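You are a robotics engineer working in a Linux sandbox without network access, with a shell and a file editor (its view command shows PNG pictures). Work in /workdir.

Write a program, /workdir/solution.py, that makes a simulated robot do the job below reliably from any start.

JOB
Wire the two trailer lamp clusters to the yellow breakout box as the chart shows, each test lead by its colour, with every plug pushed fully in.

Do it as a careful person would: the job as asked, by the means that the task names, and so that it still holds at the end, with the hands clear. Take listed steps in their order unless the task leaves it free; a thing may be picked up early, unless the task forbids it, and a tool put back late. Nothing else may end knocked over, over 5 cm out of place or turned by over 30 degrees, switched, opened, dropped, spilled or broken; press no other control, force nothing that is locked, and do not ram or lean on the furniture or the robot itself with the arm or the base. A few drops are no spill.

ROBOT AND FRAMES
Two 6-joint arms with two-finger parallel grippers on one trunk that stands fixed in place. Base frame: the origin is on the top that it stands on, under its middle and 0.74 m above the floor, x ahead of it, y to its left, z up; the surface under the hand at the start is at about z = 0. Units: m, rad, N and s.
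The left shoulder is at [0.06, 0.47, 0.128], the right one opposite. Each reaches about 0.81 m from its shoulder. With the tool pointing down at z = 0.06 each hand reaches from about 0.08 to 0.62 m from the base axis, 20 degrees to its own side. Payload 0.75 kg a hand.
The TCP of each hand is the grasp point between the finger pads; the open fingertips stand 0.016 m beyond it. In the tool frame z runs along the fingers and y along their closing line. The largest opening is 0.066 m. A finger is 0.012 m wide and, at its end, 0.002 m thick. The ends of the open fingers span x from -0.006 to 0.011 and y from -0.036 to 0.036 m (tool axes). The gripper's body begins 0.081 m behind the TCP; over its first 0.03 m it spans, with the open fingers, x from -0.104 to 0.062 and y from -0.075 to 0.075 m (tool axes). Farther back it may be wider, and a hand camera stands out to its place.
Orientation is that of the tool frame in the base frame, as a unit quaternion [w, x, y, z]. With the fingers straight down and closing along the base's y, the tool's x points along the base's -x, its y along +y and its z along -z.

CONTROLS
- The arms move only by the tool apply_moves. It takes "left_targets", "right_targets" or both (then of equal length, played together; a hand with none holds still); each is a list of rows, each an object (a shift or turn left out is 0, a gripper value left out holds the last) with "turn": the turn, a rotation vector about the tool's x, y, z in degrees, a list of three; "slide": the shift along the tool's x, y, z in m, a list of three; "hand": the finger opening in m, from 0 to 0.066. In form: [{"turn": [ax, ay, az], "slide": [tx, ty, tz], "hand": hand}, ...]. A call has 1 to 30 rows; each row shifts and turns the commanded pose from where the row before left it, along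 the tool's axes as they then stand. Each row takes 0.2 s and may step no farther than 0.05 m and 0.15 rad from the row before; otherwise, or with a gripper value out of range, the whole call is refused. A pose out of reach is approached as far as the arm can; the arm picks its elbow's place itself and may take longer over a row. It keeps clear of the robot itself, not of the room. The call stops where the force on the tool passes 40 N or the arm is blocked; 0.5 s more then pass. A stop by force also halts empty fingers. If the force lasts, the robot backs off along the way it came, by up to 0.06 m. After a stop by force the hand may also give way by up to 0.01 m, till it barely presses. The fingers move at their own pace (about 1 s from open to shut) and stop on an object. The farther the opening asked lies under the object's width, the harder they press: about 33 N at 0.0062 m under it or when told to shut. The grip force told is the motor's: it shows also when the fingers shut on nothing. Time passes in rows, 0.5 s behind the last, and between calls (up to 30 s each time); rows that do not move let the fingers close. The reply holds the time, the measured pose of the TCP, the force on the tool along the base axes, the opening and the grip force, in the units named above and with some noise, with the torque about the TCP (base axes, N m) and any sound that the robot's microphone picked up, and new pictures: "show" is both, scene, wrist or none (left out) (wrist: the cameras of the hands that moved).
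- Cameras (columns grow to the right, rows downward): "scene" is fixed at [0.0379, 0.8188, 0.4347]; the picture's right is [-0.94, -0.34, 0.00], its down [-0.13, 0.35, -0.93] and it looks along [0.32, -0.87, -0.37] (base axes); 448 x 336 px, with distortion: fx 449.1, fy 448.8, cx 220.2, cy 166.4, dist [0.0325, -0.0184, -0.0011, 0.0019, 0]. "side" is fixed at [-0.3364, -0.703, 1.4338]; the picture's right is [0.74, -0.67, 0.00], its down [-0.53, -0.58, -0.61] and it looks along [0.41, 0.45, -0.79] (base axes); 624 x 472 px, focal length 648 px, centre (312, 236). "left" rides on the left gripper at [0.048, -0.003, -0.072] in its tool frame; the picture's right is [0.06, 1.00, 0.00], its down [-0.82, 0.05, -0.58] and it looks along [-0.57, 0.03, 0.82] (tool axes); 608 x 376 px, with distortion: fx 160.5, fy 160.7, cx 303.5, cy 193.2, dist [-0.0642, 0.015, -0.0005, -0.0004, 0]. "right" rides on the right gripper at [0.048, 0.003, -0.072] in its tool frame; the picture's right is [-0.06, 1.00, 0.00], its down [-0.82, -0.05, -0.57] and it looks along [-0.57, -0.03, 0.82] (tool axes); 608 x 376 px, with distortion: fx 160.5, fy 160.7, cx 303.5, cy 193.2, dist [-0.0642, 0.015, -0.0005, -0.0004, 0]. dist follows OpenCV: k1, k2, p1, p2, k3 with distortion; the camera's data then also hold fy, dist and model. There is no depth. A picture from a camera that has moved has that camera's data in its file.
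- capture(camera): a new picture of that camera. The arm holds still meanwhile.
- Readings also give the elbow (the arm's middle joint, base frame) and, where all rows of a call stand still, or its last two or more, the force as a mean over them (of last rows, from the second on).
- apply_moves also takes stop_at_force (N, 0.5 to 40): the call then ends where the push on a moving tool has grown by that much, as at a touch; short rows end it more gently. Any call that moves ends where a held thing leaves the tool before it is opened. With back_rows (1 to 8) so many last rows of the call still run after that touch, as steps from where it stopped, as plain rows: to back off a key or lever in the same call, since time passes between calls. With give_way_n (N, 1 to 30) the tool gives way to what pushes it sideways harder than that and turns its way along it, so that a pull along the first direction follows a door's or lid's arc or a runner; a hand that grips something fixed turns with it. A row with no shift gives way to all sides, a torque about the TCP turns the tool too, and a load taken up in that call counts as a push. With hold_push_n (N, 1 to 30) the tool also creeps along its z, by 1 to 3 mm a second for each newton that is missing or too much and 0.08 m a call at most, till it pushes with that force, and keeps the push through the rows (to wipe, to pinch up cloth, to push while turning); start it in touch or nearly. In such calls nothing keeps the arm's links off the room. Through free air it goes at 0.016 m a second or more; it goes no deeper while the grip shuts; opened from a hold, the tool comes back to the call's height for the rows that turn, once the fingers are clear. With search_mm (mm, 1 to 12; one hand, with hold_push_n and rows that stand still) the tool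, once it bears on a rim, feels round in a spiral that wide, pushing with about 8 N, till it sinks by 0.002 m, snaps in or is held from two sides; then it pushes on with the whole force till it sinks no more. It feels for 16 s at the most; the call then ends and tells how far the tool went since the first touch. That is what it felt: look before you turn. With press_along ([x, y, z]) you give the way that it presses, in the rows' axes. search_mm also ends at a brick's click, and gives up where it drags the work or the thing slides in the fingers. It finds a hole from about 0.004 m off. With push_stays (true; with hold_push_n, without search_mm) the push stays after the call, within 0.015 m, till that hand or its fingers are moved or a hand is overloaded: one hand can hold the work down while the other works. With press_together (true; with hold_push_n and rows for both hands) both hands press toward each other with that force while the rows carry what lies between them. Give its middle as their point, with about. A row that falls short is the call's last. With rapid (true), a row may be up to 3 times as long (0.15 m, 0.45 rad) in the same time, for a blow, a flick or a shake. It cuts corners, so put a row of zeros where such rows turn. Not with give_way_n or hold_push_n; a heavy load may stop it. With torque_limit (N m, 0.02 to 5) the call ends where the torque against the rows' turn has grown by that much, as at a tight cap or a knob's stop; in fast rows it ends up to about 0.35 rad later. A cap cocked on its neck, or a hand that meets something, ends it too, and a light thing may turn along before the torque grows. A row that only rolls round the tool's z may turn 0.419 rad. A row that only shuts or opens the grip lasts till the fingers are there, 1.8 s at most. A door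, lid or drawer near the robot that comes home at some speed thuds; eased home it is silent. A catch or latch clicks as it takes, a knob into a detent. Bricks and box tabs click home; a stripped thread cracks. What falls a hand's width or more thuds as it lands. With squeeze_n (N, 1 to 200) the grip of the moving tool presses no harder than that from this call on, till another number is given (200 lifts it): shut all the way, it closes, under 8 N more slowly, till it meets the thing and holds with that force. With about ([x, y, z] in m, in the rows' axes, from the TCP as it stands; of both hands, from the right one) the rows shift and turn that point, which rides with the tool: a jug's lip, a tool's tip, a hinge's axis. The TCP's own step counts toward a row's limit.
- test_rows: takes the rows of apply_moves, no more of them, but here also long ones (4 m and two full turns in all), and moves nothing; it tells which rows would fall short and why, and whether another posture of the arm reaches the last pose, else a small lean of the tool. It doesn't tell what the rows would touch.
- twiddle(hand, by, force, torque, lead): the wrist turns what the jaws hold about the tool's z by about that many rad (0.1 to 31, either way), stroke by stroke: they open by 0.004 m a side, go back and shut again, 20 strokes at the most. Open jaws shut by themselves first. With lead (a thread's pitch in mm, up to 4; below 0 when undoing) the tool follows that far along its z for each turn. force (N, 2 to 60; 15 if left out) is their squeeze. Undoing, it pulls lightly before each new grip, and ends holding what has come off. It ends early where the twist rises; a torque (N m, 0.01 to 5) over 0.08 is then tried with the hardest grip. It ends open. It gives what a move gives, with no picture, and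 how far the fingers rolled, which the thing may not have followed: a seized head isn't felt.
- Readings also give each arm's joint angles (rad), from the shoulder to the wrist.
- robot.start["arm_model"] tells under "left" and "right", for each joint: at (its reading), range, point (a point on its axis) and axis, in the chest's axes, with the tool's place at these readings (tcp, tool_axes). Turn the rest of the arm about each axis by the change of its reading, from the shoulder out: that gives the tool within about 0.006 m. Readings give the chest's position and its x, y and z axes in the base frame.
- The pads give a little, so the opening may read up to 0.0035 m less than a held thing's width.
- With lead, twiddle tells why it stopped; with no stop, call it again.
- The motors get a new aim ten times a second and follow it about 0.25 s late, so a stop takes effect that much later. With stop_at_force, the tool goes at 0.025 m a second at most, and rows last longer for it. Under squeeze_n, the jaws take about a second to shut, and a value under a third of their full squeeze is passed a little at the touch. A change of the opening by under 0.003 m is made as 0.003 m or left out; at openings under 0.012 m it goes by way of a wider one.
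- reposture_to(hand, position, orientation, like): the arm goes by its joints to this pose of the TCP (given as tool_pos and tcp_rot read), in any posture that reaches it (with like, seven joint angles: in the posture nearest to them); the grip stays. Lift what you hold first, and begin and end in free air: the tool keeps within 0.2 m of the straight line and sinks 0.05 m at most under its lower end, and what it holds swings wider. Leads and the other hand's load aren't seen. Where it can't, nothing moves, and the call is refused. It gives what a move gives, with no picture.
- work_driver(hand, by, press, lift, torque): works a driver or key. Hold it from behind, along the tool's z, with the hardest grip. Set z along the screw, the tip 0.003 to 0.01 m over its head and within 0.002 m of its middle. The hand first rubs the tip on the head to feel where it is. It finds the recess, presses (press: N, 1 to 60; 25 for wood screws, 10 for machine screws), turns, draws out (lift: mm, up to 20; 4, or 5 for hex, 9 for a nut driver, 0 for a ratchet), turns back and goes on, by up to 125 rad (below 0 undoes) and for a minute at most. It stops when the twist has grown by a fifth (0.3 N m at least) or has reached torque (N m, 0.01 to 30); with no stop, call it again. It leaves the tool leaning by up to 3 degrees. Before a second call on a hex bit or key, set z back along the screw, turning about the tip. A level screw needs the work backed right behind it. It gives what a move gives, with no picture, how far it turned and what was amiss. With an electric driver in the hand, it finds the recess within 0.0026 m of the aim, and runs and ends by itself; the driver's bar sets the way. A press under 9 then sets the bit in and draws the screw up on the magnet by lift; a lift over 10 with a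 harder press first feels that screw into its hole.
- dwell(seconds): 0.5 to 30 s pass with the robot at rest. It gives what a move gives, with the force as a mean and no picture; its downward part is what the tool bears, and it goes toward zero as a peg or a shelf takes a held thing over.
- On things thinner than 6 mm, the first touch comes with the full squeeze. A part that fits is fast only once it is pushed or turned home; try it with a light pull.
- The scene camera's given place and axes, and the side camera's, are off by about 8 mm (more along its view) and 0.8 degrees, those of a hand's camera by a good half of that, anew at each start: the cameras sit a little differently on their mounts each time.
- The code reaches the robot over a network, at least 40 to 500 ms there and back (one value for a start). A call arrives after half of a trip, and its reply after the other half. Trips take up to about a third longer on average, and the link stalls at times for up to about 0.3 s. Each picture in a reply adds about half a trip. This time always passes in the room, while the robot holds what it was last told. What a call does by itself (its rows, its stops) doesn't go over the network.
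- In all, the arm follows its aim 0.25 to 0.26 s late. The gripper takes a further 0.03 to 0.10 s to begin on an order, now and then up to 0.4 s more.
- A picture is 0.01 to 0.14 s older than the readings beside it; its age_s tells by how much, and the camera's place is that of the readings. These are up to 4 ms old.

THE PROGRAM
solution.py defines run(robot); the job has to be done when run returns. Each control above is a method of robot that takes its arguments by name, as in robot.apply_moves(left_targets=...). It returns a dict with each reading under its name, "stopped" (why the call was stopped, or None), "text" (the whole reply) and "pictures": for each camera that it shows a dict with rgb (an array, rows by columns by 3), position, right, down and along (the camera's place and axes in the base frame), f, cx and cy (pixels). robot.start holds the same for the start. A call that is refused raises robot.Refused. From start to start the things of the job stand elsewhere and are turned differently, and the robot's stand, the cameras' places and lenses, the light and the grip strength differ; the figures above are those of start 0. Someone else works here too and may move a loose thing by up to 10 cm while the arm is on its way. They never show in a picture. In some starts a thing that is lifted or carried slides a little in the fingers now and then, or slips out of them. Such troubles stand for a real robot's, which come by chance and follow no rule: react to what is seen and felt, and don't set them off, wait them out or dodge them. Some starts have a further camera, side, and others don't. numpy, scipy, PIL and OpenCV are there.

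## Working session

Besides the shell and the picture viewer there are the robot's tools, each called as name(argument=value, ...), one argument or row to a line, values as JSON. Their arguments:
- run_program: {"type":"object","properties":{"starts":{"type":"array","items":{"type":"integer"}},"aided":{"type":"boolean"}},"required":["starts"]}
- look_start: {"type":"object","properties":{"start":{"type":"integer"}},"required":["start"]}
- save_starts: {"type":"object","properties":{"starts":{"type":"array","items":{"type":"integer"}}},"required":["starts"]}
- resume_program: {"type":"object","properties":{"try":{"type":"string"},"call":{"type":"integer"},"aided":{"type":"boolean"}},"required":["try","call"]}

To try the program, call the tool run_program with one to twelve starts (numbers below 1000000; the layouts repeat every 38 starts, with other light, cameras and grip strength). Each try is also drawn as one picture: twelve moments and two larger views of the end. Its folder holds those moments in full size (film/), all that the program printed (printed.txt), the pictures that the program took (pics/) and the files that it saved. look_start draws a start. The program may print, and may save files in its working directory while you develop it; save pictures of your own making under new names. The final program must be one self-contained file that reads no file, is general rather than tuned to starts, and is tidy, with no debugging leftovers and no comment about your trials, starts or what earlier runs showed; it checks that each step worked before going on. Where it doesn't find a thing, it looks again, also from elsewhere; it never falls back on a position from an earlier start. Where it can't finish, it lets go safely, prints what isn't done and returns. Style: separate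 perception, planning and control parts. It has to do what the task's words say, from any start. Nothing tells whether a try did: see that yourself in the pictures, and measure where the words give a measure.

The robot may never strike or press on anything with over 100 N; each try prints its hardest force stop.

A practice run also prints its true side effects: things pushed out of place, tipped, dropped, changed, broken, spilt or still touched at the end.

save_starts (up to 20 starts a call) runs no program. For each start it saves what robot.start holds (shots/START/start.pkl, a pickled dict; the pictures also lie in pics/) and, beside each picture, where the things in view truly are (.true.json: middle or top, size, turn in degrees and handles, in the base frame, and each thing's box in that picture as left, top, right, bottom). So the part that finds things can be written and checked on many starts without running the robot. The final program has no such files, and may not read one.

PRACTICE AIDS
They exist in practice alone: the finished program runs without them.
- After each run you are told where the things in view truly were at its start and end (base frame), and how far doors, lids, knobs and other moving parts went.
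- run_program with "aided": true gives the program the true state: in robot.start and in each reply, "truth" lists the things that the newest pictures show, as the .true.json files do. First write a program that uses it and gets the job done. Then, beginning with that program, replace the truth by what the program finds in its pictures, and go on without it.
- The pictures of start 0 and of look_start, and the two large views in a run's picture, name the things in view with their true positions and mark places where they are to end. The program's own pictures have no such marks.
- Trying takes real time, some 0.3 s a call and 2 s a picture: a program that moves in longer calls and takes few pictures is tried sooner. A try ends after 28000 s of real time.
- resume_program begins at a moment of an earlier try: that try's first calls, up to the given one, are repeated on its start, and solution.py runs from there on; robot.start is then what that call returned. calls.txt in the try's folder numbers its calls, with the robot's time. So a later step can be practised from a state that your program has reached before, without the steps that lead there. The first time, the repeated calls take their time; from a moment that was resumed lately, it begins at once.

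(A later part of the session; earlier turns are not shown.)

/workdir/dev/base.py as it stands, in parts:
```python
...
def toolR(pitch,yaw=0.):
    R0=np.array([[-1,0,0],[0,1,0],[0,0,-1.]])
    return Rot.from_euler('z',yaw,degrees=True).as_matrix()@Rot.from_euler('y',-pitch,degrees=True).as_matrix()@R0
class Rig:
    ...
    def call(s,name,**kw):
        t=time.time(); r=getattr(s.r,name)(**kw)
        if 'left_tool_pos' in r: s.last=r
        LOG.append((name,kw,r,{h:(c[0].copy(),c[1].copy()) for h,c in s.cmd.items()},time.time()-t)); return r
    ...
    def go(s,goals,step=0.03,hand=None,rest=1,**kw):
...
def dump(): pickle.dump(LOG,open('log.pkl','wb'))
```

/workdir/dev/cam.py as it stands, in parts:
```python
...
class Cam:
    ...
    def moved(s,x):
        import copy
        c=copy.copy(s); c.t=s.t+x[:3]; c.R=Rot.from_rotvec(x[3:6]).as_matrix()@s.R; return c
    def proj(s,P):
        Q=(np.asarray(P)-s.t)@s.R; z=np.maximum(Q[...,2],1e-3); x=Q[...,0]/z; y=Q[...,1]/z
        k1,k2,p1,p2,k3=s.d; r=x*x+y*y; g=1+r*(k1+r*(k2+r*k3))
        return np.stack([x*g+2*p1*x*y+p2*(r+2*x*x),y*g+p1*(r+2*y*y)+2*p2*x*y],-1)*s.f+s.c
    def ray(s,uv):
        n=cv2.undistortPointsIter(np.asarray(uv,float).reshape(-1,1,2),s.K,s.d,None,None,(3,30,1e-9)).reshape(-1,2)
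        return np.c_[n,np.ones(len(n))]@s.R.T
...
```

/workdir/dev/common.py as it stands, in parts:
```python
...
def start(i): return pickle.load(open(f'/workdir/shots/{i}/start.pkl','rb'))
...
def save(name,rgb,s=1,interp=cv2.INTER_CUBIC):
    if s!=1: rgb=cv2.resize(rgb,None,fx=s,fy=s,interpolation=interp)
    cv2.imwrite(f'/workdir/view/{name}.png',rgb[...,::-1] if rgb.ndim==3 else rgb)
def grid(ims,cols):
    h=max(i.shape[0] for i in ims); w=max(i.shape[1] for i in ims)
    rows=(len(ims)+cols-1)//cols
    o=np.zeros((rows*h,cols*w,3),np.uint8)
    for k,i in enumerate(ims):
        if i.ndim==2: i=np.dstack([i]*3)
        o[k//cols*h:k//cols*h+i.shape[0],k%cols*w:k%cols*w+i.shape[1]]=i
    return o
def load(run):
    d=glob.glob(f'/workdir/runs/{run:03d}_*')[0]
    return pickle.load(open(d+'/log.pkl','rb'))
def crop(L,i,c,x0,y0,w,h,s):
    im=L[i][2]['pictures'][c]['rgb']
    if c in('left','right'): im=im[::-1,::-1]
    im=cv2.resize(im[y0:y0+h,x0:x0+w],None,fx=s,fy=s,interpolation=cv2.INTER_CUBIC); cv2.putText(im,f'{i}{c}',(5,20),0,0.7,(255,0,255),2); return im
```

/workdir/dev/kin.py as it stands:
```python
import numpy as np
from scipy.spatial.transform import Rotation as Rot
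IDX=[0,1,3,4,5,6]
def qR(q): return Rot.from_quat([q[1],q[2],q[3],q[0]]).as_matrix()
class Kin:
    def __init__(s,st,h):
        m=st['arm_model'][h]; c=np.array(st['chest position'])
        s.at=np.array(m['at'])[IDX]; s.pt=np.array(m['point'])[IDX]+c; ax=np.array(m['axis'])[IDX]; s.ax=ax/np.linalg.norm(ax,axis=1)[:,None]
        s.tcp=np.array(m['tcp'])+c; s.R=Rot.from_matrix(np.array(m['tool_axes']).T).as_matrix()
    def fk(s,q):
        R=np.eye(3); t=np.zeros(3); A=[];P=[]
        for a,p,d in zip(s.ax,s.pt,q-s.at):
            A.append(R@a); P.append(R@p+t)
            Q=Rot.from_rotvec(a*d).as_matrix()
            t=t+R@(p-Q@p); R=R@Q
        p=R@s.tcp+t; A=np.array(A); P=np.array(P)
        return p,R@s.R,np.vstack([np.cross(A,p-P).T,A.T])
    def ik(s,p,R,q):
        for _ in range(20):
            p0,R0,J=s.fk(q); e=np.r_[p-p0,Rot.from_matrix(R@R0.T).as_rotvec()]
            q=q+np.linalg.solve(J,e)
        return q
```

View /workdir/view/a.png

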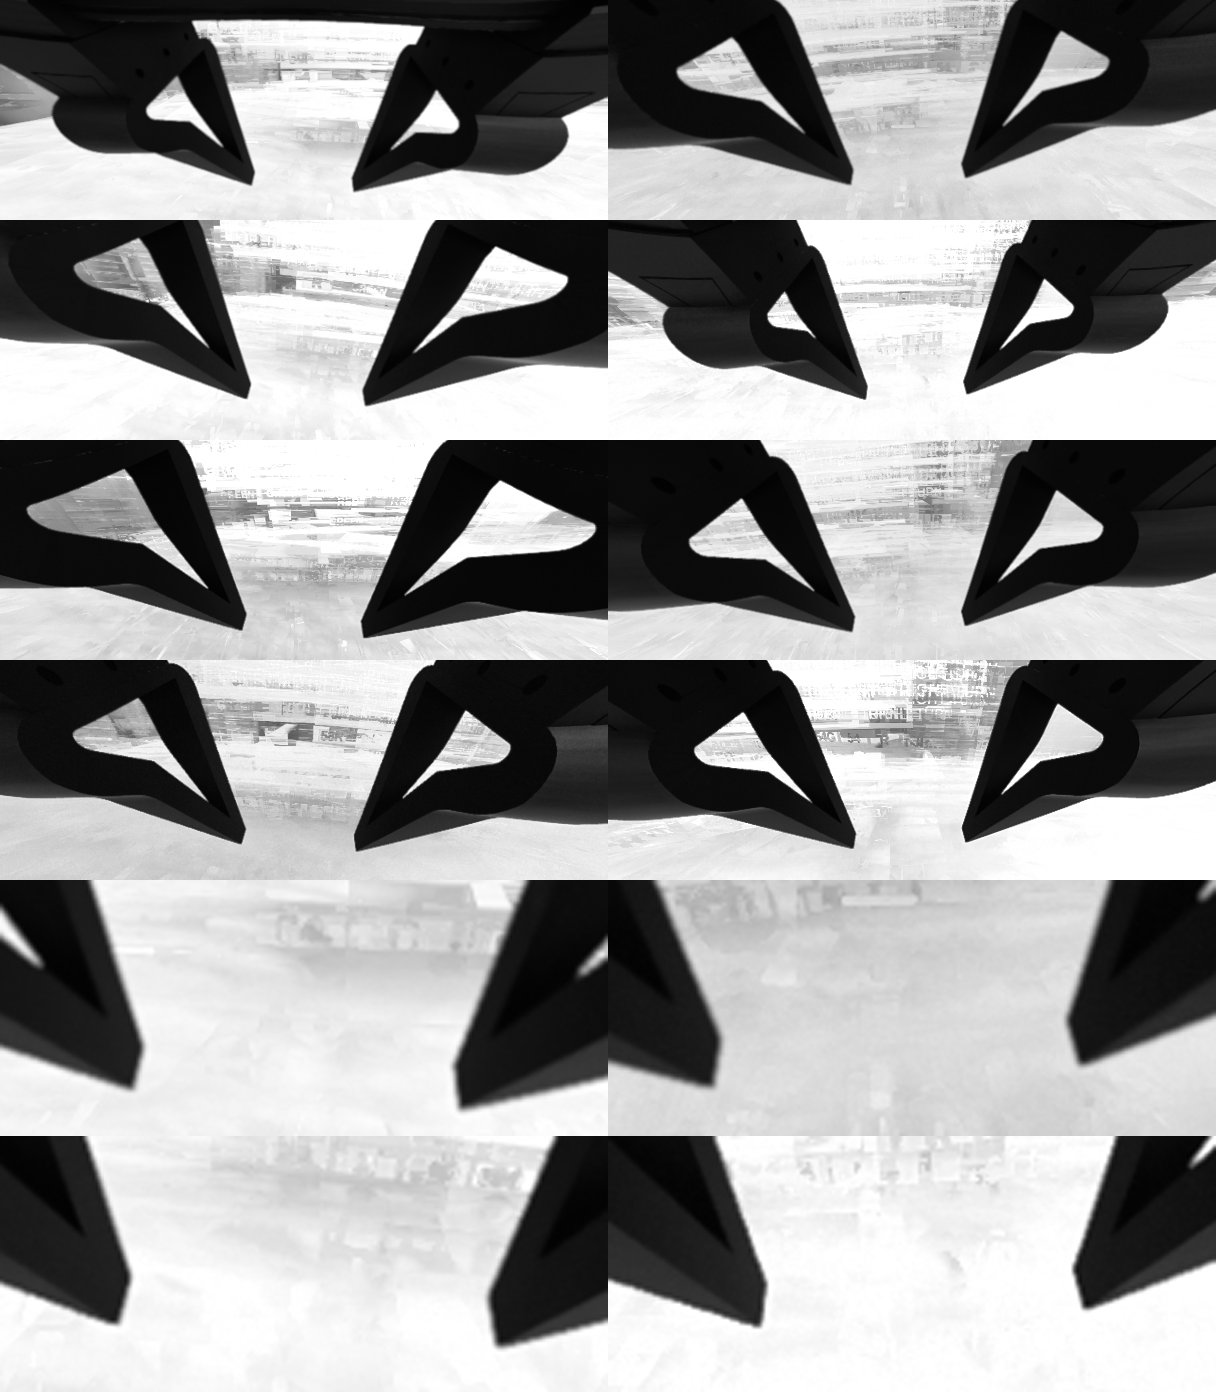

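```bash
cd /workdir/dev; cat > fing1.py <<'E'
from common import *
from cam import *
from kin import qR
from scipy.optimize import least_squares
np.set_printoptions(precision=2,suppress=True,linewidth=200)
C=pickle.load(open('fing.pkl','rb'))
cams={};obs={}
for k,(m,pic,st) in C.items():
    c=Cam(pic); R=qR(st[k[1]+'_tcp_rot']); c.t=R.T@(c.t-st[k[1]+'_tool_pos']); c.R=R.T@c.R; cams[k]=c
    print(k,c.t*1e3,c.R[:,2],c.R[:,0],c.f,c.c,c.d,st[k[1]+'_gripper_width'])
    big=cv2.resize(m,None,fx=4,fy=4,interpolation=cv2.INTER_CUBIC)
    cs,_=cv2.findContours((big>110).astype(np.uint8),cv2.RETR_EXTERNAL,cv2.CHAIN_APPROX_NONE)
    P=(max(cs,key=len)[:,0]+.5)/4-.5
    U=np.array([607,375])-P
    o=[]
    for side in(-1,1):
        sel=(U[:,1]>150)&(U[:,1]<260)&((U[:,0]-304)*side>20)&((U[:,0]-304)*side<90); i=np.where(sel)[0]; t=U[i[U[i,1].argmax()]]
        d=U-t; out=d[:,0]*side
        inner=(d[:,1]<-20)&(d[:,1]>-95)&(out<-d[:,1]*0.55)&(out>-10)
        end=(d[:,1]<-3)&(d[:,1]>-10)&(out<0.5)&(out>-6)
        outer=(out>4)&(out<60)&(d[:,1]>-out*0.8)&(d[:,1]<5)
        o.append([P[x][::max(1,x.sum()//20)] for x in(inner,end,outer)])
    obs[k]=o
def pts(g,side):
    y=0.033
    return np.array([[g[0],side*(y+g[1]),-0.06],[g[2],side*y,0.016],[g[3],side*y,0.016],[g[3],side*(y+g[6]),0.016],[g[4],side*(y+g[5]),-0.04]])
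def res(x,show=False):
    g=x[:7]; out=[]
    for n,(k,c0) in enumerate(cams.items()):
        d=x[7+6*n:13+6*n]; c=c0.moved(d); r=[]
        for side,o in zip((1,-1),obs[k]):
            Q=pts(g,side)
            for (a,b),uv in zip(((0,1),(1,2),(3,4)),o):
                nn=np.cross(Q[a]-c.t,Q[b]-c.t); nn/=np.linalg.norm(nn); r.append(c.ray(uv)@nn*160/0.3)
        out+=r+[d[:3]/0.005,d[3:]/0.01]
        if show: print(k,d[:3]@c.R*1e3,np.degrees(d[3:]),np.array([np.sqrt(np.mean(a**2))*.3 for a in r]))
    return np.concatenate(out+[[(g[6]-0.002)/0.001,g[1]/0.002]])
x=np.r_[-0.03,0,-0.006,0.006,0.03,0.02,0.002,np.zeros(48)]
x=least_squares(res,x,x_scale=0.01,loss='soft_l1').x; print(x[:7]*1e3); res(x,True)
pickle.dump((x,cams),open('fing1.pkl','wb'))
E
python fing1.py
```

```text
(0, 'left') [ 47.36  -2.58 -70.75] [-0.58  0.04  0.82] [ 0.06  1.   -0.  ] [160.5 160.7] [303.5 193.2] [-0.06  0.01 -0.   -0.    0.  ] 0.066
(0, 'right') [ 47.57   2.31 -72.75] [-0.57 -0.03  0.82] [-0.06  1.   -0.  ] [160.5 160.7] [303.5 193.2] [-0.06  0.01 -0.   -0.    0.  ] 0.066
(1, 'left') [ 48.06  -3.24 -71.16] [-0.57  0.04  0.82] [0.06 1.   0.  ] [160.5 160.7] [303.5 193.2] [-0.06  0.01 -0.   -0.    0.  ] 0.0659
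(1, 'right') [ 47.27   2.97 -72.67] [-0.57 -0.03  0.82] [-0.06  1.   -0.  ] [160.5 160.7] [303.5 193.2] [-0.06  0.01 -0.   -0.    0.  ] 0.0659
(14, 'left') [ 47.91  -2.72 -71.15] [-0.57  0.04  0.82] [ 0.06  1.   -0.  ] [160.5 160.7] [303.5 193.2] [-0.06  0.01 -0.   -0.    0.  ] 0.066
(14, 'right') [ 47.22   2.37 -72.47] [-0.57 -0.03  0.82] [-0.06  1.   -0.  ] [160.5 160.7] [303.5 193.2] [-0.06  0.01 -0.   -0.    0.  ] 0.066
(32, 'left') [ 47.27  -2.43 -70.85] [-0.57  0.04  0.82] [ 0.06  1.   -0.  ] [160.5 160.7] [303.5 193.2] [-0.06  0.01 -0.   -0.    0.  ] 0.066
(32, 'right') [ 47.62   2.59 -72.54] [-0.57 -0.03  0.82] [-0.06  1.    0.  ] [160.5 160.7] [303.5 193.2] [-0.06  0.01 -0.   -0.    0.  ] 0.066
[-26.28   7.    -0.07   9.92  21.6   23.78   0.65]
(0, 'left') [-1.29  4.22 -9.71] [-0.    0.27 -0.22] [0.16 0.11 0.11 0.21 0.12 0.08]
(0, 'right') [-0.6  -3.47  2.76] [0.57 0.04 0.57] [0.13 0.09 0.07 0.12 0.08 0.09]
(1, 'left') [ 1.17 -2.18  4.93] [-0.18 -0.13 -0.1 ] [0.13 0.09 0.11 0.1  0.08 0.11]
(1, 'right') [ 2.91 -2.95 -9.47] [0.26 0.76 0.04] [0.12 0.11 0.11 0.11 0.09 0.11]
(14, 'left') [-1.36  3.46  7.15] [-0.15 -0.17 -0.25] [0.12 0.1  0.11 0.15 0.09 0.12]
(14, 'right') [-2.11  1.19  0.87] [-0.05  0.06 -0.23] [0.14 0.09 0.08 0.14 0.11 0.11]
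(32, 'left') [-4.55  0.42  1.06] [-0.45 -0.42 -0.42] [0.17 0.1  0.12 0.19 0.1  0.13]
(32, 'right') [-1.45 -0.67  0.6 ] [-0.01 -0.13 -0.07] [0.14 0.09 0.1  0.12 0.12 0.08]
```

```bash
cd /workdir/dev; python -c "
from common import *
G={}
for n in (3,4,5,9,11):
    L=load(n)
    for i,e in enumerate(L):
        for h,p in e[2].get('pictures',{}).items():
            if h in('left','right'):
                w=e[2].get(h+'_gripper_width')
                if w is not None: G.setdefault((h,round(w,3)),[]).append((n,i))
for k,v in G.items(): print(k,v[:8],len(v))
"
```

```text
('right', 0.066) [(3, 0), (3, 1), (3, 2), (3, 3), (3, 6), (3, 7), (3, 8), (3, 9)] 11
('left', 0.066) [(3, 0), (3, 1), (3, 2), (3, 3), (3, 6), (3, 9), (3, 10), (3, 11)] 10
('right', 0.0) [(3, 4)] 1
('left', 0.0) [(3, 4)] 1
('right', 0.013) [(3, 5)] 1
('left', 0.013) [(3, 5)] 1
('right', 0.035) [(4, 3), (4, 6)] 2
('right', 0.012) [(4, 15), (4, 16), (4, 23), (5, 0), (5, 1), (5, 2), (5, 3), (5, 4)] 46
('right', 0.02) [(5, 19), (5, 20)] 2
('right', 0.024) [(9, 20), (9, 21), (11, 0), (11, 1), (11, 2)] 5
('right', 0.03) [(11, 15)] 1
```

```bash
cd /workdir/dev; cat > e11.py <<'E'
def run(robot):
    g=Rig(robot)
    import builtins; pr=builtins.print; globals()['print']=lambda *a:None
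    def both(x,yl,yr,z,t,**k): g.go({'left':([x,yl,z],toolR(t)),'right':([x,yr,z],toolR(t))},step=0.04,show='wrist',**k)
    try:
        for h,s in (('left',1),('right',-1)):
            p=np.array([0.24,0.25*s,0.22]); R=toolR(0); q=Rot.from_matrix(R).as_quat(scalar_first=True)
            g.cmd[h]=(p,R); r=g.call('reposture_to',hand=h,position=list(map(float,p)),orientation=list(map(float,q)),like=robot.start[h+'_joint angles'])
            pr(r['time_s'],r[h+'_tool_pos'],r['stopped'])
        for w in (0.066,0.045,0.025):
            both(0.22,0.25,-0.2,0.12,-25,hand=w,rest=2)
        both(0.29,0.24,-0.2,0.15,40,hand=0.066)
        both(0.29,0.14,-0.10,0.15,40)
        both(0.33,0.14,-0.10,0.17,10)
        both(0.33,0.28,-0.2,0.17,10)
        both(0.32,0.36,0.02,0.07,30)
        both(0.32,0.27,-0.06,0.07,30)
        both(0.32,0.17,-0.14,0.07,30)
        both(0.32,0.07,-0.2,0.07,30)
        r=robot.test_rows(left_targets=[{'slide':[0,-0.3,0]}]); pr(r['text'][:300])
    finally: dump()
E
(cat base.py e11.py) > ../solution.py
```

```text
(no output)
```

run_program(
  starts=[2,5,9,20,27,33],
  aided=true,
)

```text
start 2: the program ran to its end; ended at 24 s after 14 calls; force stops 0; side effects: none; picture: runs/013_start2/film.png
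truly, at the start (base frame, m): yellow test lead middle [0.221, 0.095, 0.003]; yellow plug middle [0.339, 0.119, 0.007], turned -88.0 degrees; yellow plug middle [0.341, 0.07, 0.007], turned -90.0 degrees; blue test lead middle [0.262, -0.089, 0.003]; blue plug middle [0.38, -0.063, 0.007], turned -89.0 degrees; blue plug middle [0.381, -0.113, 0.007], turned -89.0 degrees; black test lead middle [0.281, 0.248, 0.003]; black plug middle [0.36, 0.34, 0.007], turned -52.0 degrees; black plug middle [0.39, 0.3, 0.007], turned -52.0 degrees; brown test lead middle [0.215, 0.144, 0.003]; brown plug middle [0.31, 0.221, 0.007], turned -61.0 degrees; brown plug middle [0.329, 0.181, 0.007], turned -65.0 degrees; red test lead middle [0.217, -0.172, 0.003]; red plug middle [0.337, -0.158, 0.007], turned -95.0 degrees; red plug middle [0.333, -0.208, 0.007], turned -95.0 degrees; green test lead middle [0.253, -0.01, 0.003]
truly, at the end (base frame, m): yellow test lead middle [0.221, 0.095, 0.003]; yellow plug middle [0.339, 0.119, 0.007], turned -88.0 degrees; yellow plug middle [0.341, 0.07, 0.007], turned -90.0 degrees; blue test lead middle [0.262, -0.089, 0.003]; blue plug middle [0.38, -0.063, 0.007], turned -89.0 degrees; blue plug middle [0.381, -0.113, 0.007], turned -89.0 degrees; black test lead middle [0.281, 0.248, 0.003]; black plug middle [0.36, 0.34, 0.007], turned -52.0 degrees; black plug middle [0.39, 0.3, 0.007], turned -52.0 degrees; brown test lead middle [0.215, 0.144, 0.003]; brown plug middle [0.31, 0.221, 0.007], turned -61.0 degrees; brown plug middle [0.329, 0.181, 0.007], turned -65.0 degrees; red test lead middle [0.217, -0.172, 0.003]; red plug middle [0.337, -0.158, 0.007], turned -95.0 degrees; red plug middle [0.333, -0.208, 0.007], turned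 -95.0 degrees; green test lead middle [0.253, -0.01, 0.003]
1.4 [0.2408, 0.2485, 0.2157] None
3.0 [0.2399, -0.2486, 0.2149] None
left hand would fall short: row 1 (row 1: the arm is stretched; short by 0.127 m and 0.0 rad; no clear posture reaches the last pose from here)

start 5: the program ran to its end; ended at 22 s after 14 calls; force stops 0; side effects: none; picture: runs/013_start5/film.png
truly, at the start (base frame, m): yellow test lead middle [0.264, 0.159, 0.003]; yellow plug middle [0.385, 0.17, 0.007], turned -97.0 degrees; yellow plug middle [0.379, 0.12, 0.007], turned -97.0 degrees; blue test lead middle [0.245, -0.047, 0.003]; blue plug middle [0.365, -0.026, 0.007], turned -92.0 degrees; blue plug middle [0.363, -0.076, 0.007], turned -92.0 degrees; black test lead middle [0.276, 0.446, 0.003]; black plug middle [0.395, 0.423, 0.007], turned -113.0 degrees; black plug middle [0.375, 0.377, 0.007], turned -113.0 degrees; brown test lead middle [0.246, 0.322, 0.003]; brown plug middle [0.361, 0.283, 0.007], turned -120.0 degrees; brown plug middle [0.336, 0.24, 0.007], turned -120.0 degrees; red test lead middle [0.231, -0.219, 0.003]; red plug middle [0.328, -0.146, 0.007], turned -65.0 degrees; red plug middle [0.35, -0.191, 0.007], turned -65.0 degrees; green test lead middle [0.279, 0.025, 0.003]
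truly, at the end (base frame, m): yellow test lead middle [0.264, 0.159, 0.003]; yellow plug middle [0.385, 0.17, 0.007], turned -97.0 degrees; yellow plug middle [0.379, 0.12, 0.007], turned -97.0 degrees; blue test lead middle [0.245, -0.047, 0.003]; blue plug middle [0.365, -0.026, 0.007], turned -92.0 degrees; blue plug middle [0.363, -0.076, 0.007], turned -92.0 degrees; black test lead middle [0.276, 0.446, 0.003]; black plug middle [0.395, 0.423, 0.007], turned -113.0 degrees; black plug middle [0.375, 0.377, 0.007], turned -113.0 degrees; brown test lead middle [0.246, 0.322, 0.003]; brown plug middle [0.361, 0.283, 0.007], turned -120.0 degrees; brown plug middle [0.336, 0.24, 0.007], turned -120.0 degrees; red test lead middle [0.231, -0.219, 0.003]; red plug middle [0.328, -0.146, 0.007], turned -65.0 degrees; red plug middle [0.35, -0.191, 0.007], turned -65.0 degrees; green test lead middle [0.279, 0.025, 0.003]
1.2 [0.2414, 0.2499, 0.2149] None
3.3 [0.2396, -0.2482, 0.2148] None
left hand would fall short: row 1 (row 1: joint 2 at its end (1 is at the shoulder); short by 0.127 m and 0.0 rad; no clear posture reaches the last pose from here)

start 9: the program ran to its end; ended at 26 s after 14 calls; force stops 0; side effects: none; picture: runs/013_start9/film.png
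truly, at the start (base frame, m): yellow test lead middle [0.278, 0.142, 0.003]; yellow plug middle [0.399, 0.134, 0.007], turned -102.0 degrees; yellow plug middle [0.385, 0.086, 0.007], turned -108.0 degrees; blue test lead middle [0.266, -0.138, 0.008]; blue plug middle [0.378, -0.094, 0.007], turned -85.0 degrees; blue plug middle [0.382, -0.144, 0.007], turned -85.0 degrees; black test lead middle [0.221, 0.251, 0.003]; black plug middle [0.331, 0.321, 0.007], turned -65.0 degrees; black plug middle [0.327, 0.275, 0.007], turned -59.0 degrees; brown test lead middle [0.273, 0.201, 0.004]; brown plug middle [0.393, 0.225, 0.007], turned -90.0 degrees; brown plug middle [0.391, 0.175, 0.007], turned -94.0 degrees; red test lead middle [0.186, -0.128, 0.003]; red plug middle [0.304, -0.157, 0.007], turned -116.0 degrees; red plug middle [0.282, -0.202, 0.007], turned -116.0 degrees; green test lead middle [0.277, 0.006, 0.003]
truly, at the end (base frame, m): yellow test lead middle [0.278, 0.142, 0.003]; yellow plug middle [0.399, 0.134, 0.007], turned -102.0 degrees; yellow plug middle [0.385, 0.086, 0.007], turned -108.0 degrees; blue test lead middle [0.266, -0.138, 0.008]; blue plug middle [0.378, -0.094, 0.007], turned -85.0 degrees; blue plug middle [0.382, -0.144, 0.007], turned -85.0 degrees; black test lead middle [0.221, 0.251, 0.003]; black plug middle [0.331, 0.321, 0.007], turned -65.0 degrees; black plug middle [0.327, 0.275, 0.007], turned -59.0 degrees; brown test lead middle [0.273, 0.201, 0.004]; brown plug middle [0.393, 0.225, 0.007], turned -90.0 degrees; brown plug middle [0.391, 0.175, 0.007], turned -94.0 degrees; red test lead middle [0.186, -0.128, 0.003]; red plug middle [0.304, -0.157, 0.007], turned -116.0 degrees; red plug middle [0.282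, -0.202, 0.007], turned -116.0 degrees; green test lead middle [0.277, 0.006, 0.003]
1.5 [0.2406, 0.2488, 0.2154] None
3.3 [0.2401, -0.2487, 0.2144] None
left hand would fall short: row 1 (row 1: joint 2 at its end (1 is at the shoulder); short by 0.127 m and 0.0 rad; no clear posture reaches the last pose from here)

start 20: the program ran to its end; ended at 23 s after 14 calls; force stops 0; side effects: none; picture: runs/013_start20/film.png
truly, at the start (base frame, m): yellow test lead middle [0.255, 0.09, 0.003]; yellow plug middle [0.368, 0.134, 0.007], turned -81.0 degrees; yellow plug middle [0.376, 0.085, 0.007], turned -81.0 degrees; blue test lead middle [0.26, -0.155, 0.003]; blue plug middle [0.357, -0.083, 0.007], turned -65.0 degrees; blue plug middle [0.379, -0.128, 0.007], turned -65.0 degrees; black test lead middle [0.185, 0.271, 0.003]; black plug middle [0.304, 0.296, 0.007], turned -90.0 degrees; black plug middle [0.303, 0.246, 0.007], turned -90.0 degrees; brown test lead middle [0.272, 0.21, 0.002]; brown plug middle [0.392, 0.238, 0.007], turned -95.0 degrees; brown plug middle [0.388, 0.188, 0.007], turned -95.0 degrees; red test lead middle [0.212, -0.26, 0.003]; red plug middle [0.311, -0.189, 0.007], turned -66.0 degrees; red plug middle [0.331, -0.235, 0.007], turned -66.0 degrees; green test lead middle [0.228, -0.015, 0.003]
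truly, at the end (base frame, m): yellow test lead middle [0.255, 0.09, 0.003]; yellow plug middle [0.368, 0.134, 0.007], turned -81.0 degrees; yellow plug middle [0.376, 0.085, 0.007], turned -81.0 degrees; blue test lead middle [0.26, -0.155, 0.003]; blue plug middle [0.357, -0.083, 0.007], turned -65.0 degrees; blue plug middle [0.379, -0.128, 0.007], turned -65.0 degrees; black test lead middle [0.185, 0.271, 0.003]; black plug middle [0.304, 0.296, 0.007], turned -90.0 degrees; black plug middle [0.303, 0.246, 0.007], turned -90.0 degrees; brown test lead middle [0.272, 0.21, 0.002]; brown plug middle [0.392, 0.238, 0.007], turned -95.0 degrees; brown plug middle [0.388, 0.188, 0.007], turned -95.0 degrees; red test lead middle [0.212, -0.26, 0.003]; red plug middle [0.311, -0.189, 0.007], turned -66.0 degrees; red plug middle [0.331, -0.235, 0.007], turned -66.0 degrees; green test lead middle [0.228, -0.015, 0.003]
1.7 [0.2395, 0.2485, 0.2141] None
3.2 [0.2401, -0.2487, 0.215] None
left hand would fall short: row 1 (row 1: the arm is stretched; short by 0.128 m and 0.0 rad; no clear posture reaches the last pose from here)

start 27: the program ran to its end; ended at 29 s after 14 calls; force stops 0; side effects: none; picture: runs/013_start27/film.png
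truly, at the start (base frame, m): yellow test lead middle [0.215, 0.091, 0.003]; yellow plug middle [0.329, 0.109, 0.007], turned -93.0 degrees; yellow plug middle [0.337, 0.061, 0.007], turned -94.0 degrees; blue test lead middle [0.275, -0.111, 0.003]; blue plug middle [0.392, -0.078, 0.007], turned -86.0 degrees; blue plug middle [0.396, -0.128, 0.007], turned -86.0 degrees; black test lead middle [0.267, 0.303, 0.003]; black plug middle [0.372, 0.364, 0.007], turned -72.0 degrees; black plug middle [0.387, 0.316, 0.007], turned -72.0 degrees; brown test lead middle [0.264, 0.129, 0.003]; brown plug middle [0.357, 0.205, 0.007], turned -68.0 degrees; brown plug middle [0.381, 0.161, 0.007], turned -62.0 degrees; red test lead middle [0.277, -0.216, 0.003]; red plug middle [0.398, -0.207, 0.007], turned -97.0 degrees; red plug middle [0.391, -0.256, 0.007], turned -97.0 degrees; green test lead middle [0.283, 0.002, 0.003]
truly, at the end (base frame, m): yellow test lead middle [0.215, 0.091, 0.003]; yellow plug middle [0.329, 0.109, 0.007], turned -93.0 degrees; yellow plug middle [0.337, 0.061, 0.007], turned -94.0 degrees; blue test lead middle [0.275, -0.111, 0.003]; blue plug middle [0.392, -0.078, 0.007], turned -86.0 degrees; blue plug middle [0.396, -0.128, 0.007], turned -86.0 degrees; black test lead middle [0.267, 0.303, 0.003]; black plug middle [0.372, 0.364, 0.007], turned -72.0 degrees; black plug middle [0.387, 0.316, 0.007], turned -72.0 degrees; brown test lead middle [0.264, 0.129, 0.003]; brown plug middle [0.357, 0.205, 0.007], turned -68.0 degrees; brown plug middle [0.381, 0.161, 0.007], turned -62.0 degrees; red test lead middle [0.277, -0.216, 0.003]; red plug middle [0.398, -0.207, 0.007], turned -97.0 degrees; red plug middle [0.391, -0.256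, 0.007], turned -97.0 degrees; green test lead middle [0.283, 0.002, 0.003]
1.6 [0.2417, 0.2496, 0.216] None
3.5 [0.2403, -0.249, 0.2147] None
left hand would fall short: row 1 (row 1: the arm is stretched; short by 0.127 m and 0.0 rad; no clear posture reaches the last pose from here)

start 33: the program ran to its end; ended at 25 s after 14 calls; force stops 0; side effects: none; picture: runs/013_start33/film.png
truly, at the start (base frame, m): yellow test lead middle [0.231, 0.071, 0.003]; yellow plug middle [0.339, 0.126, 0.007], turned -75.0 degrees; yellow plug middle [0.352, 0.078, 0.007], turned -75.0 degrees; blue test lead middle [0.267, -0.123, 0.002]; blue plug middle [0.367, -0.066, 0.007], turned -62.0 degrees; blue plug middle [0.391, -0.11, 0.007], turned -62.0 degrees; black test lead middle [0.279, 0.337, 0.003]; black plug middle [0.396, 0.309, 0.007], turned -115.0 degrees; black plug middle [0.375, 0.264, 0.007], turned -115.0 degrees; brown test lead middle [0.287, 0.207, 0.003]; brown plug middle [0.407, 0.222, 0.007], turned -95.0 degrees; brown plug middle [0.403, 0.172, 0.007], turned -95.0 degrees; red test lead middle [0.171, -0.188, 0.003]; red plug middle [0.29, -0.163, 0.007], turned -90.0 degrees; red plug middle [0.29, -0.213, 0.007], turned -90.0 degrees; green test lead middle [0.229, -0.008, 0.003]
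truly, at the end (base frame, m): yellow test lead middle [0.231, 0.071, 0.003]; yellow plug middle [0.339, 0.126, 0.007], turned -75.0 degrees; yellow plug middle [0.352, 0.078, 0.007], turned -75.0 degrees; blue test lead middle [0.267, -0.123, 0.002]; blue plug middle [0.367, -0.066, 0.007], turned -62.0 degrees; blue plug middle [0.391, -0.11, 0.007], turned -62.0 degrees; black test lead middle [0.279, 0.337, 0.003]; black plug middle [0.396, 0.309, 0.007], turned -115.0 degrees; black plug middle [0.375, 0.264, 0.007], turned -115.0 degrees; brown test lead middle [0.287, 0.207, 0.003]; brown plug middle [0.407, 0.222, 0.007], turned -95.0 degrees; brown plug middle [0.403, 0.172, 0.007], turned -95.0 degrees; red test lead middle [0.171, -0.188, 0.003]; red plug middle [0.29, -0.163, 0.007], turned -90.0 degrees; red plug middle [0.29, -0.213, 0.007], turned -90.0 degrees; green test lead middle [0.229, -0.008, 0.003]
1.4 [0.2415, 0.2496, 0.215] None
3.3 [0.2395, -0.248, 0.2151] None
left hand would fall short: row 1 (row 1: the arm is stretched; short by 0.127 m and 0.0 rad; no clear posture reaches the last pose from here)
```

```bash
cd /workdir/dev; python -c "
from common import *
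L=pickle.load(open('../runs/013_start9/log.pkl','rb')); M=pickle.load(open('../runs/013_start27/log.pkl','rb'))
ims=[]
for i in (4,6,8,11):
    ims+=[crop(L,i,'left',0,0,608,376,1),crop(M,i,'right',0,0,608,376,1)]
save('a',grid(ims,2))
"
```

```text
(no output)
```

View /workdir/view/a.png

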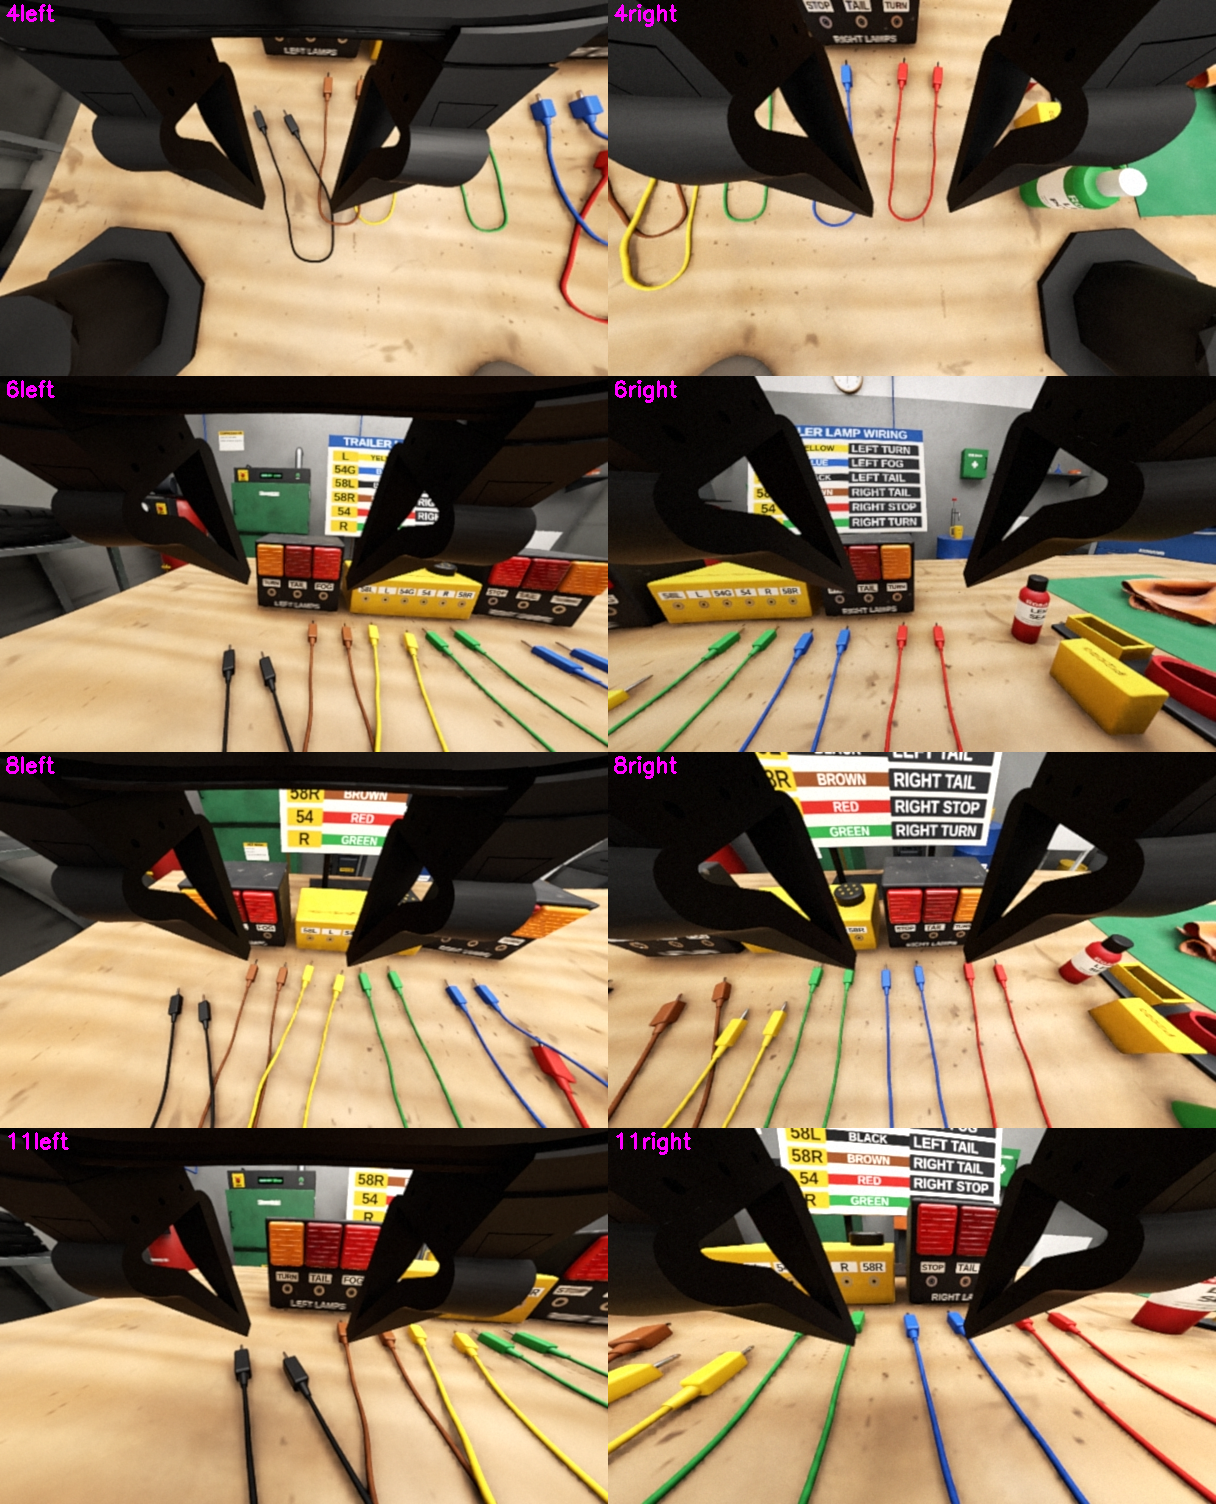

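```bash
cd /workdir/dev; cat > fing2.py <<'E'
from common import *
from cam import *
from kin import qR
from scipy.optimize import least_squares
np.set_printoptions(precision=2,suppress=True,linewidth=200)
def pts(g,side,w):
    y=w/2+g[7]
    return np.array([[g[0],side*(y+g[1]),-0.06],[g[2],side*(y+g[8]),0.016],[g[3],side*y,0.016],[g[3],side*(y+g[6]),0.016],[g[4],side*(y+g[5]),-0.04]])
G=np.array([-26.28,7.,-0.07,9.92,21.6,23.78,0.65,0,0,0])*1e-3
SEG=((0,1,np.linspace(0.05,0.93,16)),(1,2,np.linspace(.3,.7,4)),(3,4,np.linspace(0.08,0.75,14)))
def outline(c,g,w):
    P=[];N=[]
    for side in(1,-1):
        Q=pts(g,side,w); mid=c.proj(Q[[1,4]].mean(0)*.5+Q[0]*.25+Q[4]*.25)
        for a,b,t in SEG:
            X=Q[a]+t[:,None]*(Q[b]-Q[a]); u=c.proj(X); d=c.proj(X+(Q[b]-Q[a])*.01)-u; n=d[:,::-1]*[1,-1]/np.linalg.norm(d,axis=1)[:,None]
            P.append(u); N.append(n*side)
    return np.vstack(P),np.vstack(N)
def samp(im,uv): uv=uv.astype(np.float32); return cv2.remap(im,uv[...,0],uv[...,1],cv2.INTER_LINEAR)
data=[]
for s in (2,5,9,20,27,33):
    L=pickle.load(open(f'../runs/013_start{s}/log.pkl','rb'))
    for h in('left','right'):
        r=L[3][2]; c=Cam(r['pictures'][h]); R=qR(r[h+'_tcp_rot']); c.t=R.T@(c.t-r[h+'_tool_pos']); c.R=R.T@c.R
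        ims=[(L[i][2][h+'_gripper_width'],L[i][2]['pictures'][h]['rgb'].max(2).astype(np.float32)) for i in(3,4,5)]
        best=None
        for d in np.stack(np.meshgrid(np.arange(-9,10,1.5),np.arange(-9,10,1.5),np.arange(-16,17,4)),-1).reshape(-1,3)*1e-3:
            x=np.r_[c.R@d,0,0,0]; P,N=outline(c.moved(x),G,ims[0][0]); v=np.mean(samp(ims[0][1],P+3*N)-samp(ims[0][1],P-3*N))
            if best is None or v>best[0]: best=(v,x)
        data.append([c,ims,best[1],None,(s,h)]); print(s,h,best[0],best[1][:3]@c.R*1e3,[w for w,_ in ims])
def measure(c,im,g,w,R):
    P,N=outline(c,g,w); t=np.arange(-R,R+.01,.25); I=samp(im,P[:,None]+N[:,None]*t[:,None])
    lo=np.median(I[:,:4],1); hi=np.median(I[:,-4:],1); f=np.clip((I-lo[:,None])/(hi-lo+1e-3)[:,None],0,1)
    off=t[-1]+.125-f.sum(1)*.25; return P+N*off[:,None],(hi-lo>80)
def res(x,show=False):
    g=x[:10]; out=[]
    for n,(c,ims,_,E,k) in enumerate(data):
        d=x[10+7*n:17+7*n]; cc=c.moved(d); r=[]
        for (w,im),(e,ok) in zip(ims,E):
            P,N=outline(cc,g,w); r.append((((e-P)*N).sum(1)-d[6])*ok/0.3)
        out+=r+[d[:3]/0.005,d[3:6]/0.01,d[6:]/0.3]
        if show: print(k,d[:3]@c.R*1e3,np.degrees(d[3:6]),d[6:],np.array([np.median(abs(a))*.3 for a in r]))
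    return np.concatenate(out+[[g[9]]])
x=np.r_[G,np.concatenate([np.r_[d[2],0] for d in data])]
from scipy.sparse import lil_matrix
for R in(6,4,3.5):
    for n,d in enumerate(data): d[3]=[measure(d[0].moved(x[10+7*n:16+7*n]),im,x[:10],w,R) for w,im in d[1]]
    m=len(res(x)); S=lil_matrix((m,len(x))); S[:,:10]=1; b=(m-1)//len(data)
    for n in range(len(data)): S[n*b:(n+1)*b,10+7*n:17+7*n]=1
    x=least_squares(res,x,x_scale='jac',loss='cauchy',jac_sparsity=S,max_nfev=40,tr_options=dict(atol=1e-12,btol=1e-12)).x; print(x[:10]*1e3)
res(x,True)
E
time python fing2.py
```

```text
2 left 180.81873 [ -0.    1.5 -12. ] [0.0659, 0.0449, 0.025]
2 right 182.10725 [-0.  0.  4.] [0.0659, 0.0449, 0.025]
5 left 180.48288 [1.5 0.  4. ] [0.0659, 0.0449, 0.025]
5 right 169.19548 [-3. -3.  0.] [0.0659, 0.0449, 0.025]
9 left 173.08153 [ -4.5   0.  -16. ] [0.066, 0.045, 0.025]
9 right 186.59285 [-1.5  3.  -4. ] [0.066, 0.045, 0.025]
20 left 180.32855 [ 3.   1.5 -0. ] [0.066, 0.045, 0.025]
20 right 154.42387 [-4.5 -3.  -8. ] [0.066, 0.045, 0.025]
27 left 190.12077 [ 3.  0. -8.] [0.066, 0.045, 0.025]
27 right 190.82582 [0. 0. 0.] [0.066, 0.045, 0.025]
33 left 186.05344 [-4.5  3.  -4. ] [0.066, 0.0449, 0.0252]
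33 right 177.63 [  0.   -1.5 -12. ] [0.066, 0.0449, 0.0252]
[-27.68   7.82   0.09   9.5   21.47  25.64   2.77  -0.02   0.1    0.  ]
[-27.53   7.72   0.19   9.74  21.25  25.96   2.42  -0.01  -0.01   0.  ]
[-27.58   7.72   0.22   9.86  21.13  26.24   2.11  -0.01  -0.04   0.  ]
(2, 'left') [ 0.52  0.56 -9.37] [0.01 0.08 0.13] [0.05] [0.07 0.06 0.08]
(2, 'right') [0.19 0.11 3.73] [0.23 0.11 0.01] [-0.12] [0.06 0.06 0.05]
(5, 'left') [0.96 0.75 2.55] [-0.61 -0.14 -0.09] [-0.01] [0.07 0.07 0.06]
(5, 'right') [-2.48 -3.2   1.2 ] [-0.19  0.08  0.29] [-0.06] [0.05 0.05 0.09]
(9, 'left') [ -4.91   0.53 -19.01] [-0.2   0.27 -0.29] [-0.17] [0.07 0.06 0.07]
(9, 'right') [-0.4   2.17 -1.46] [-0.17 -0.13  0.73] [0.05] [0.07 0.06 0.11]
(20, 'left') [1.57 1.5  0.64] [-0.06  0.04 -0.71] [-0.12] [0.06 0.07 0.07]
(20, 'right') [-4.86 -4.38 -5.98] [0.   0.   0.21] [-0.26] [0.07 0.05 0.11]
(27, 'left') [ 2.94 -0.8  -7.22] [ 0.04 -0.06  0.2 ] [0.02] [0.06 0.06 0.06]
(27, 'right') [ 0.42 -1.22  0.63] [ 0.6  -0.26  0.28] [-0.16] [0.08 0.06 0.08]
(33, 'left') [-4.2   1.97 -2.27] [ 0.04  0.15 -0.03] [0.05] [0.07 0.1  0.09]
(33, 'right') [  1.29  -2.68 -11.95] [ 0.29 -0.19  0.18] [-0.12] [0.08 0.07 0.09]
real	1m3.422s
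user	1m0.080s
sys	0m0.233s
```

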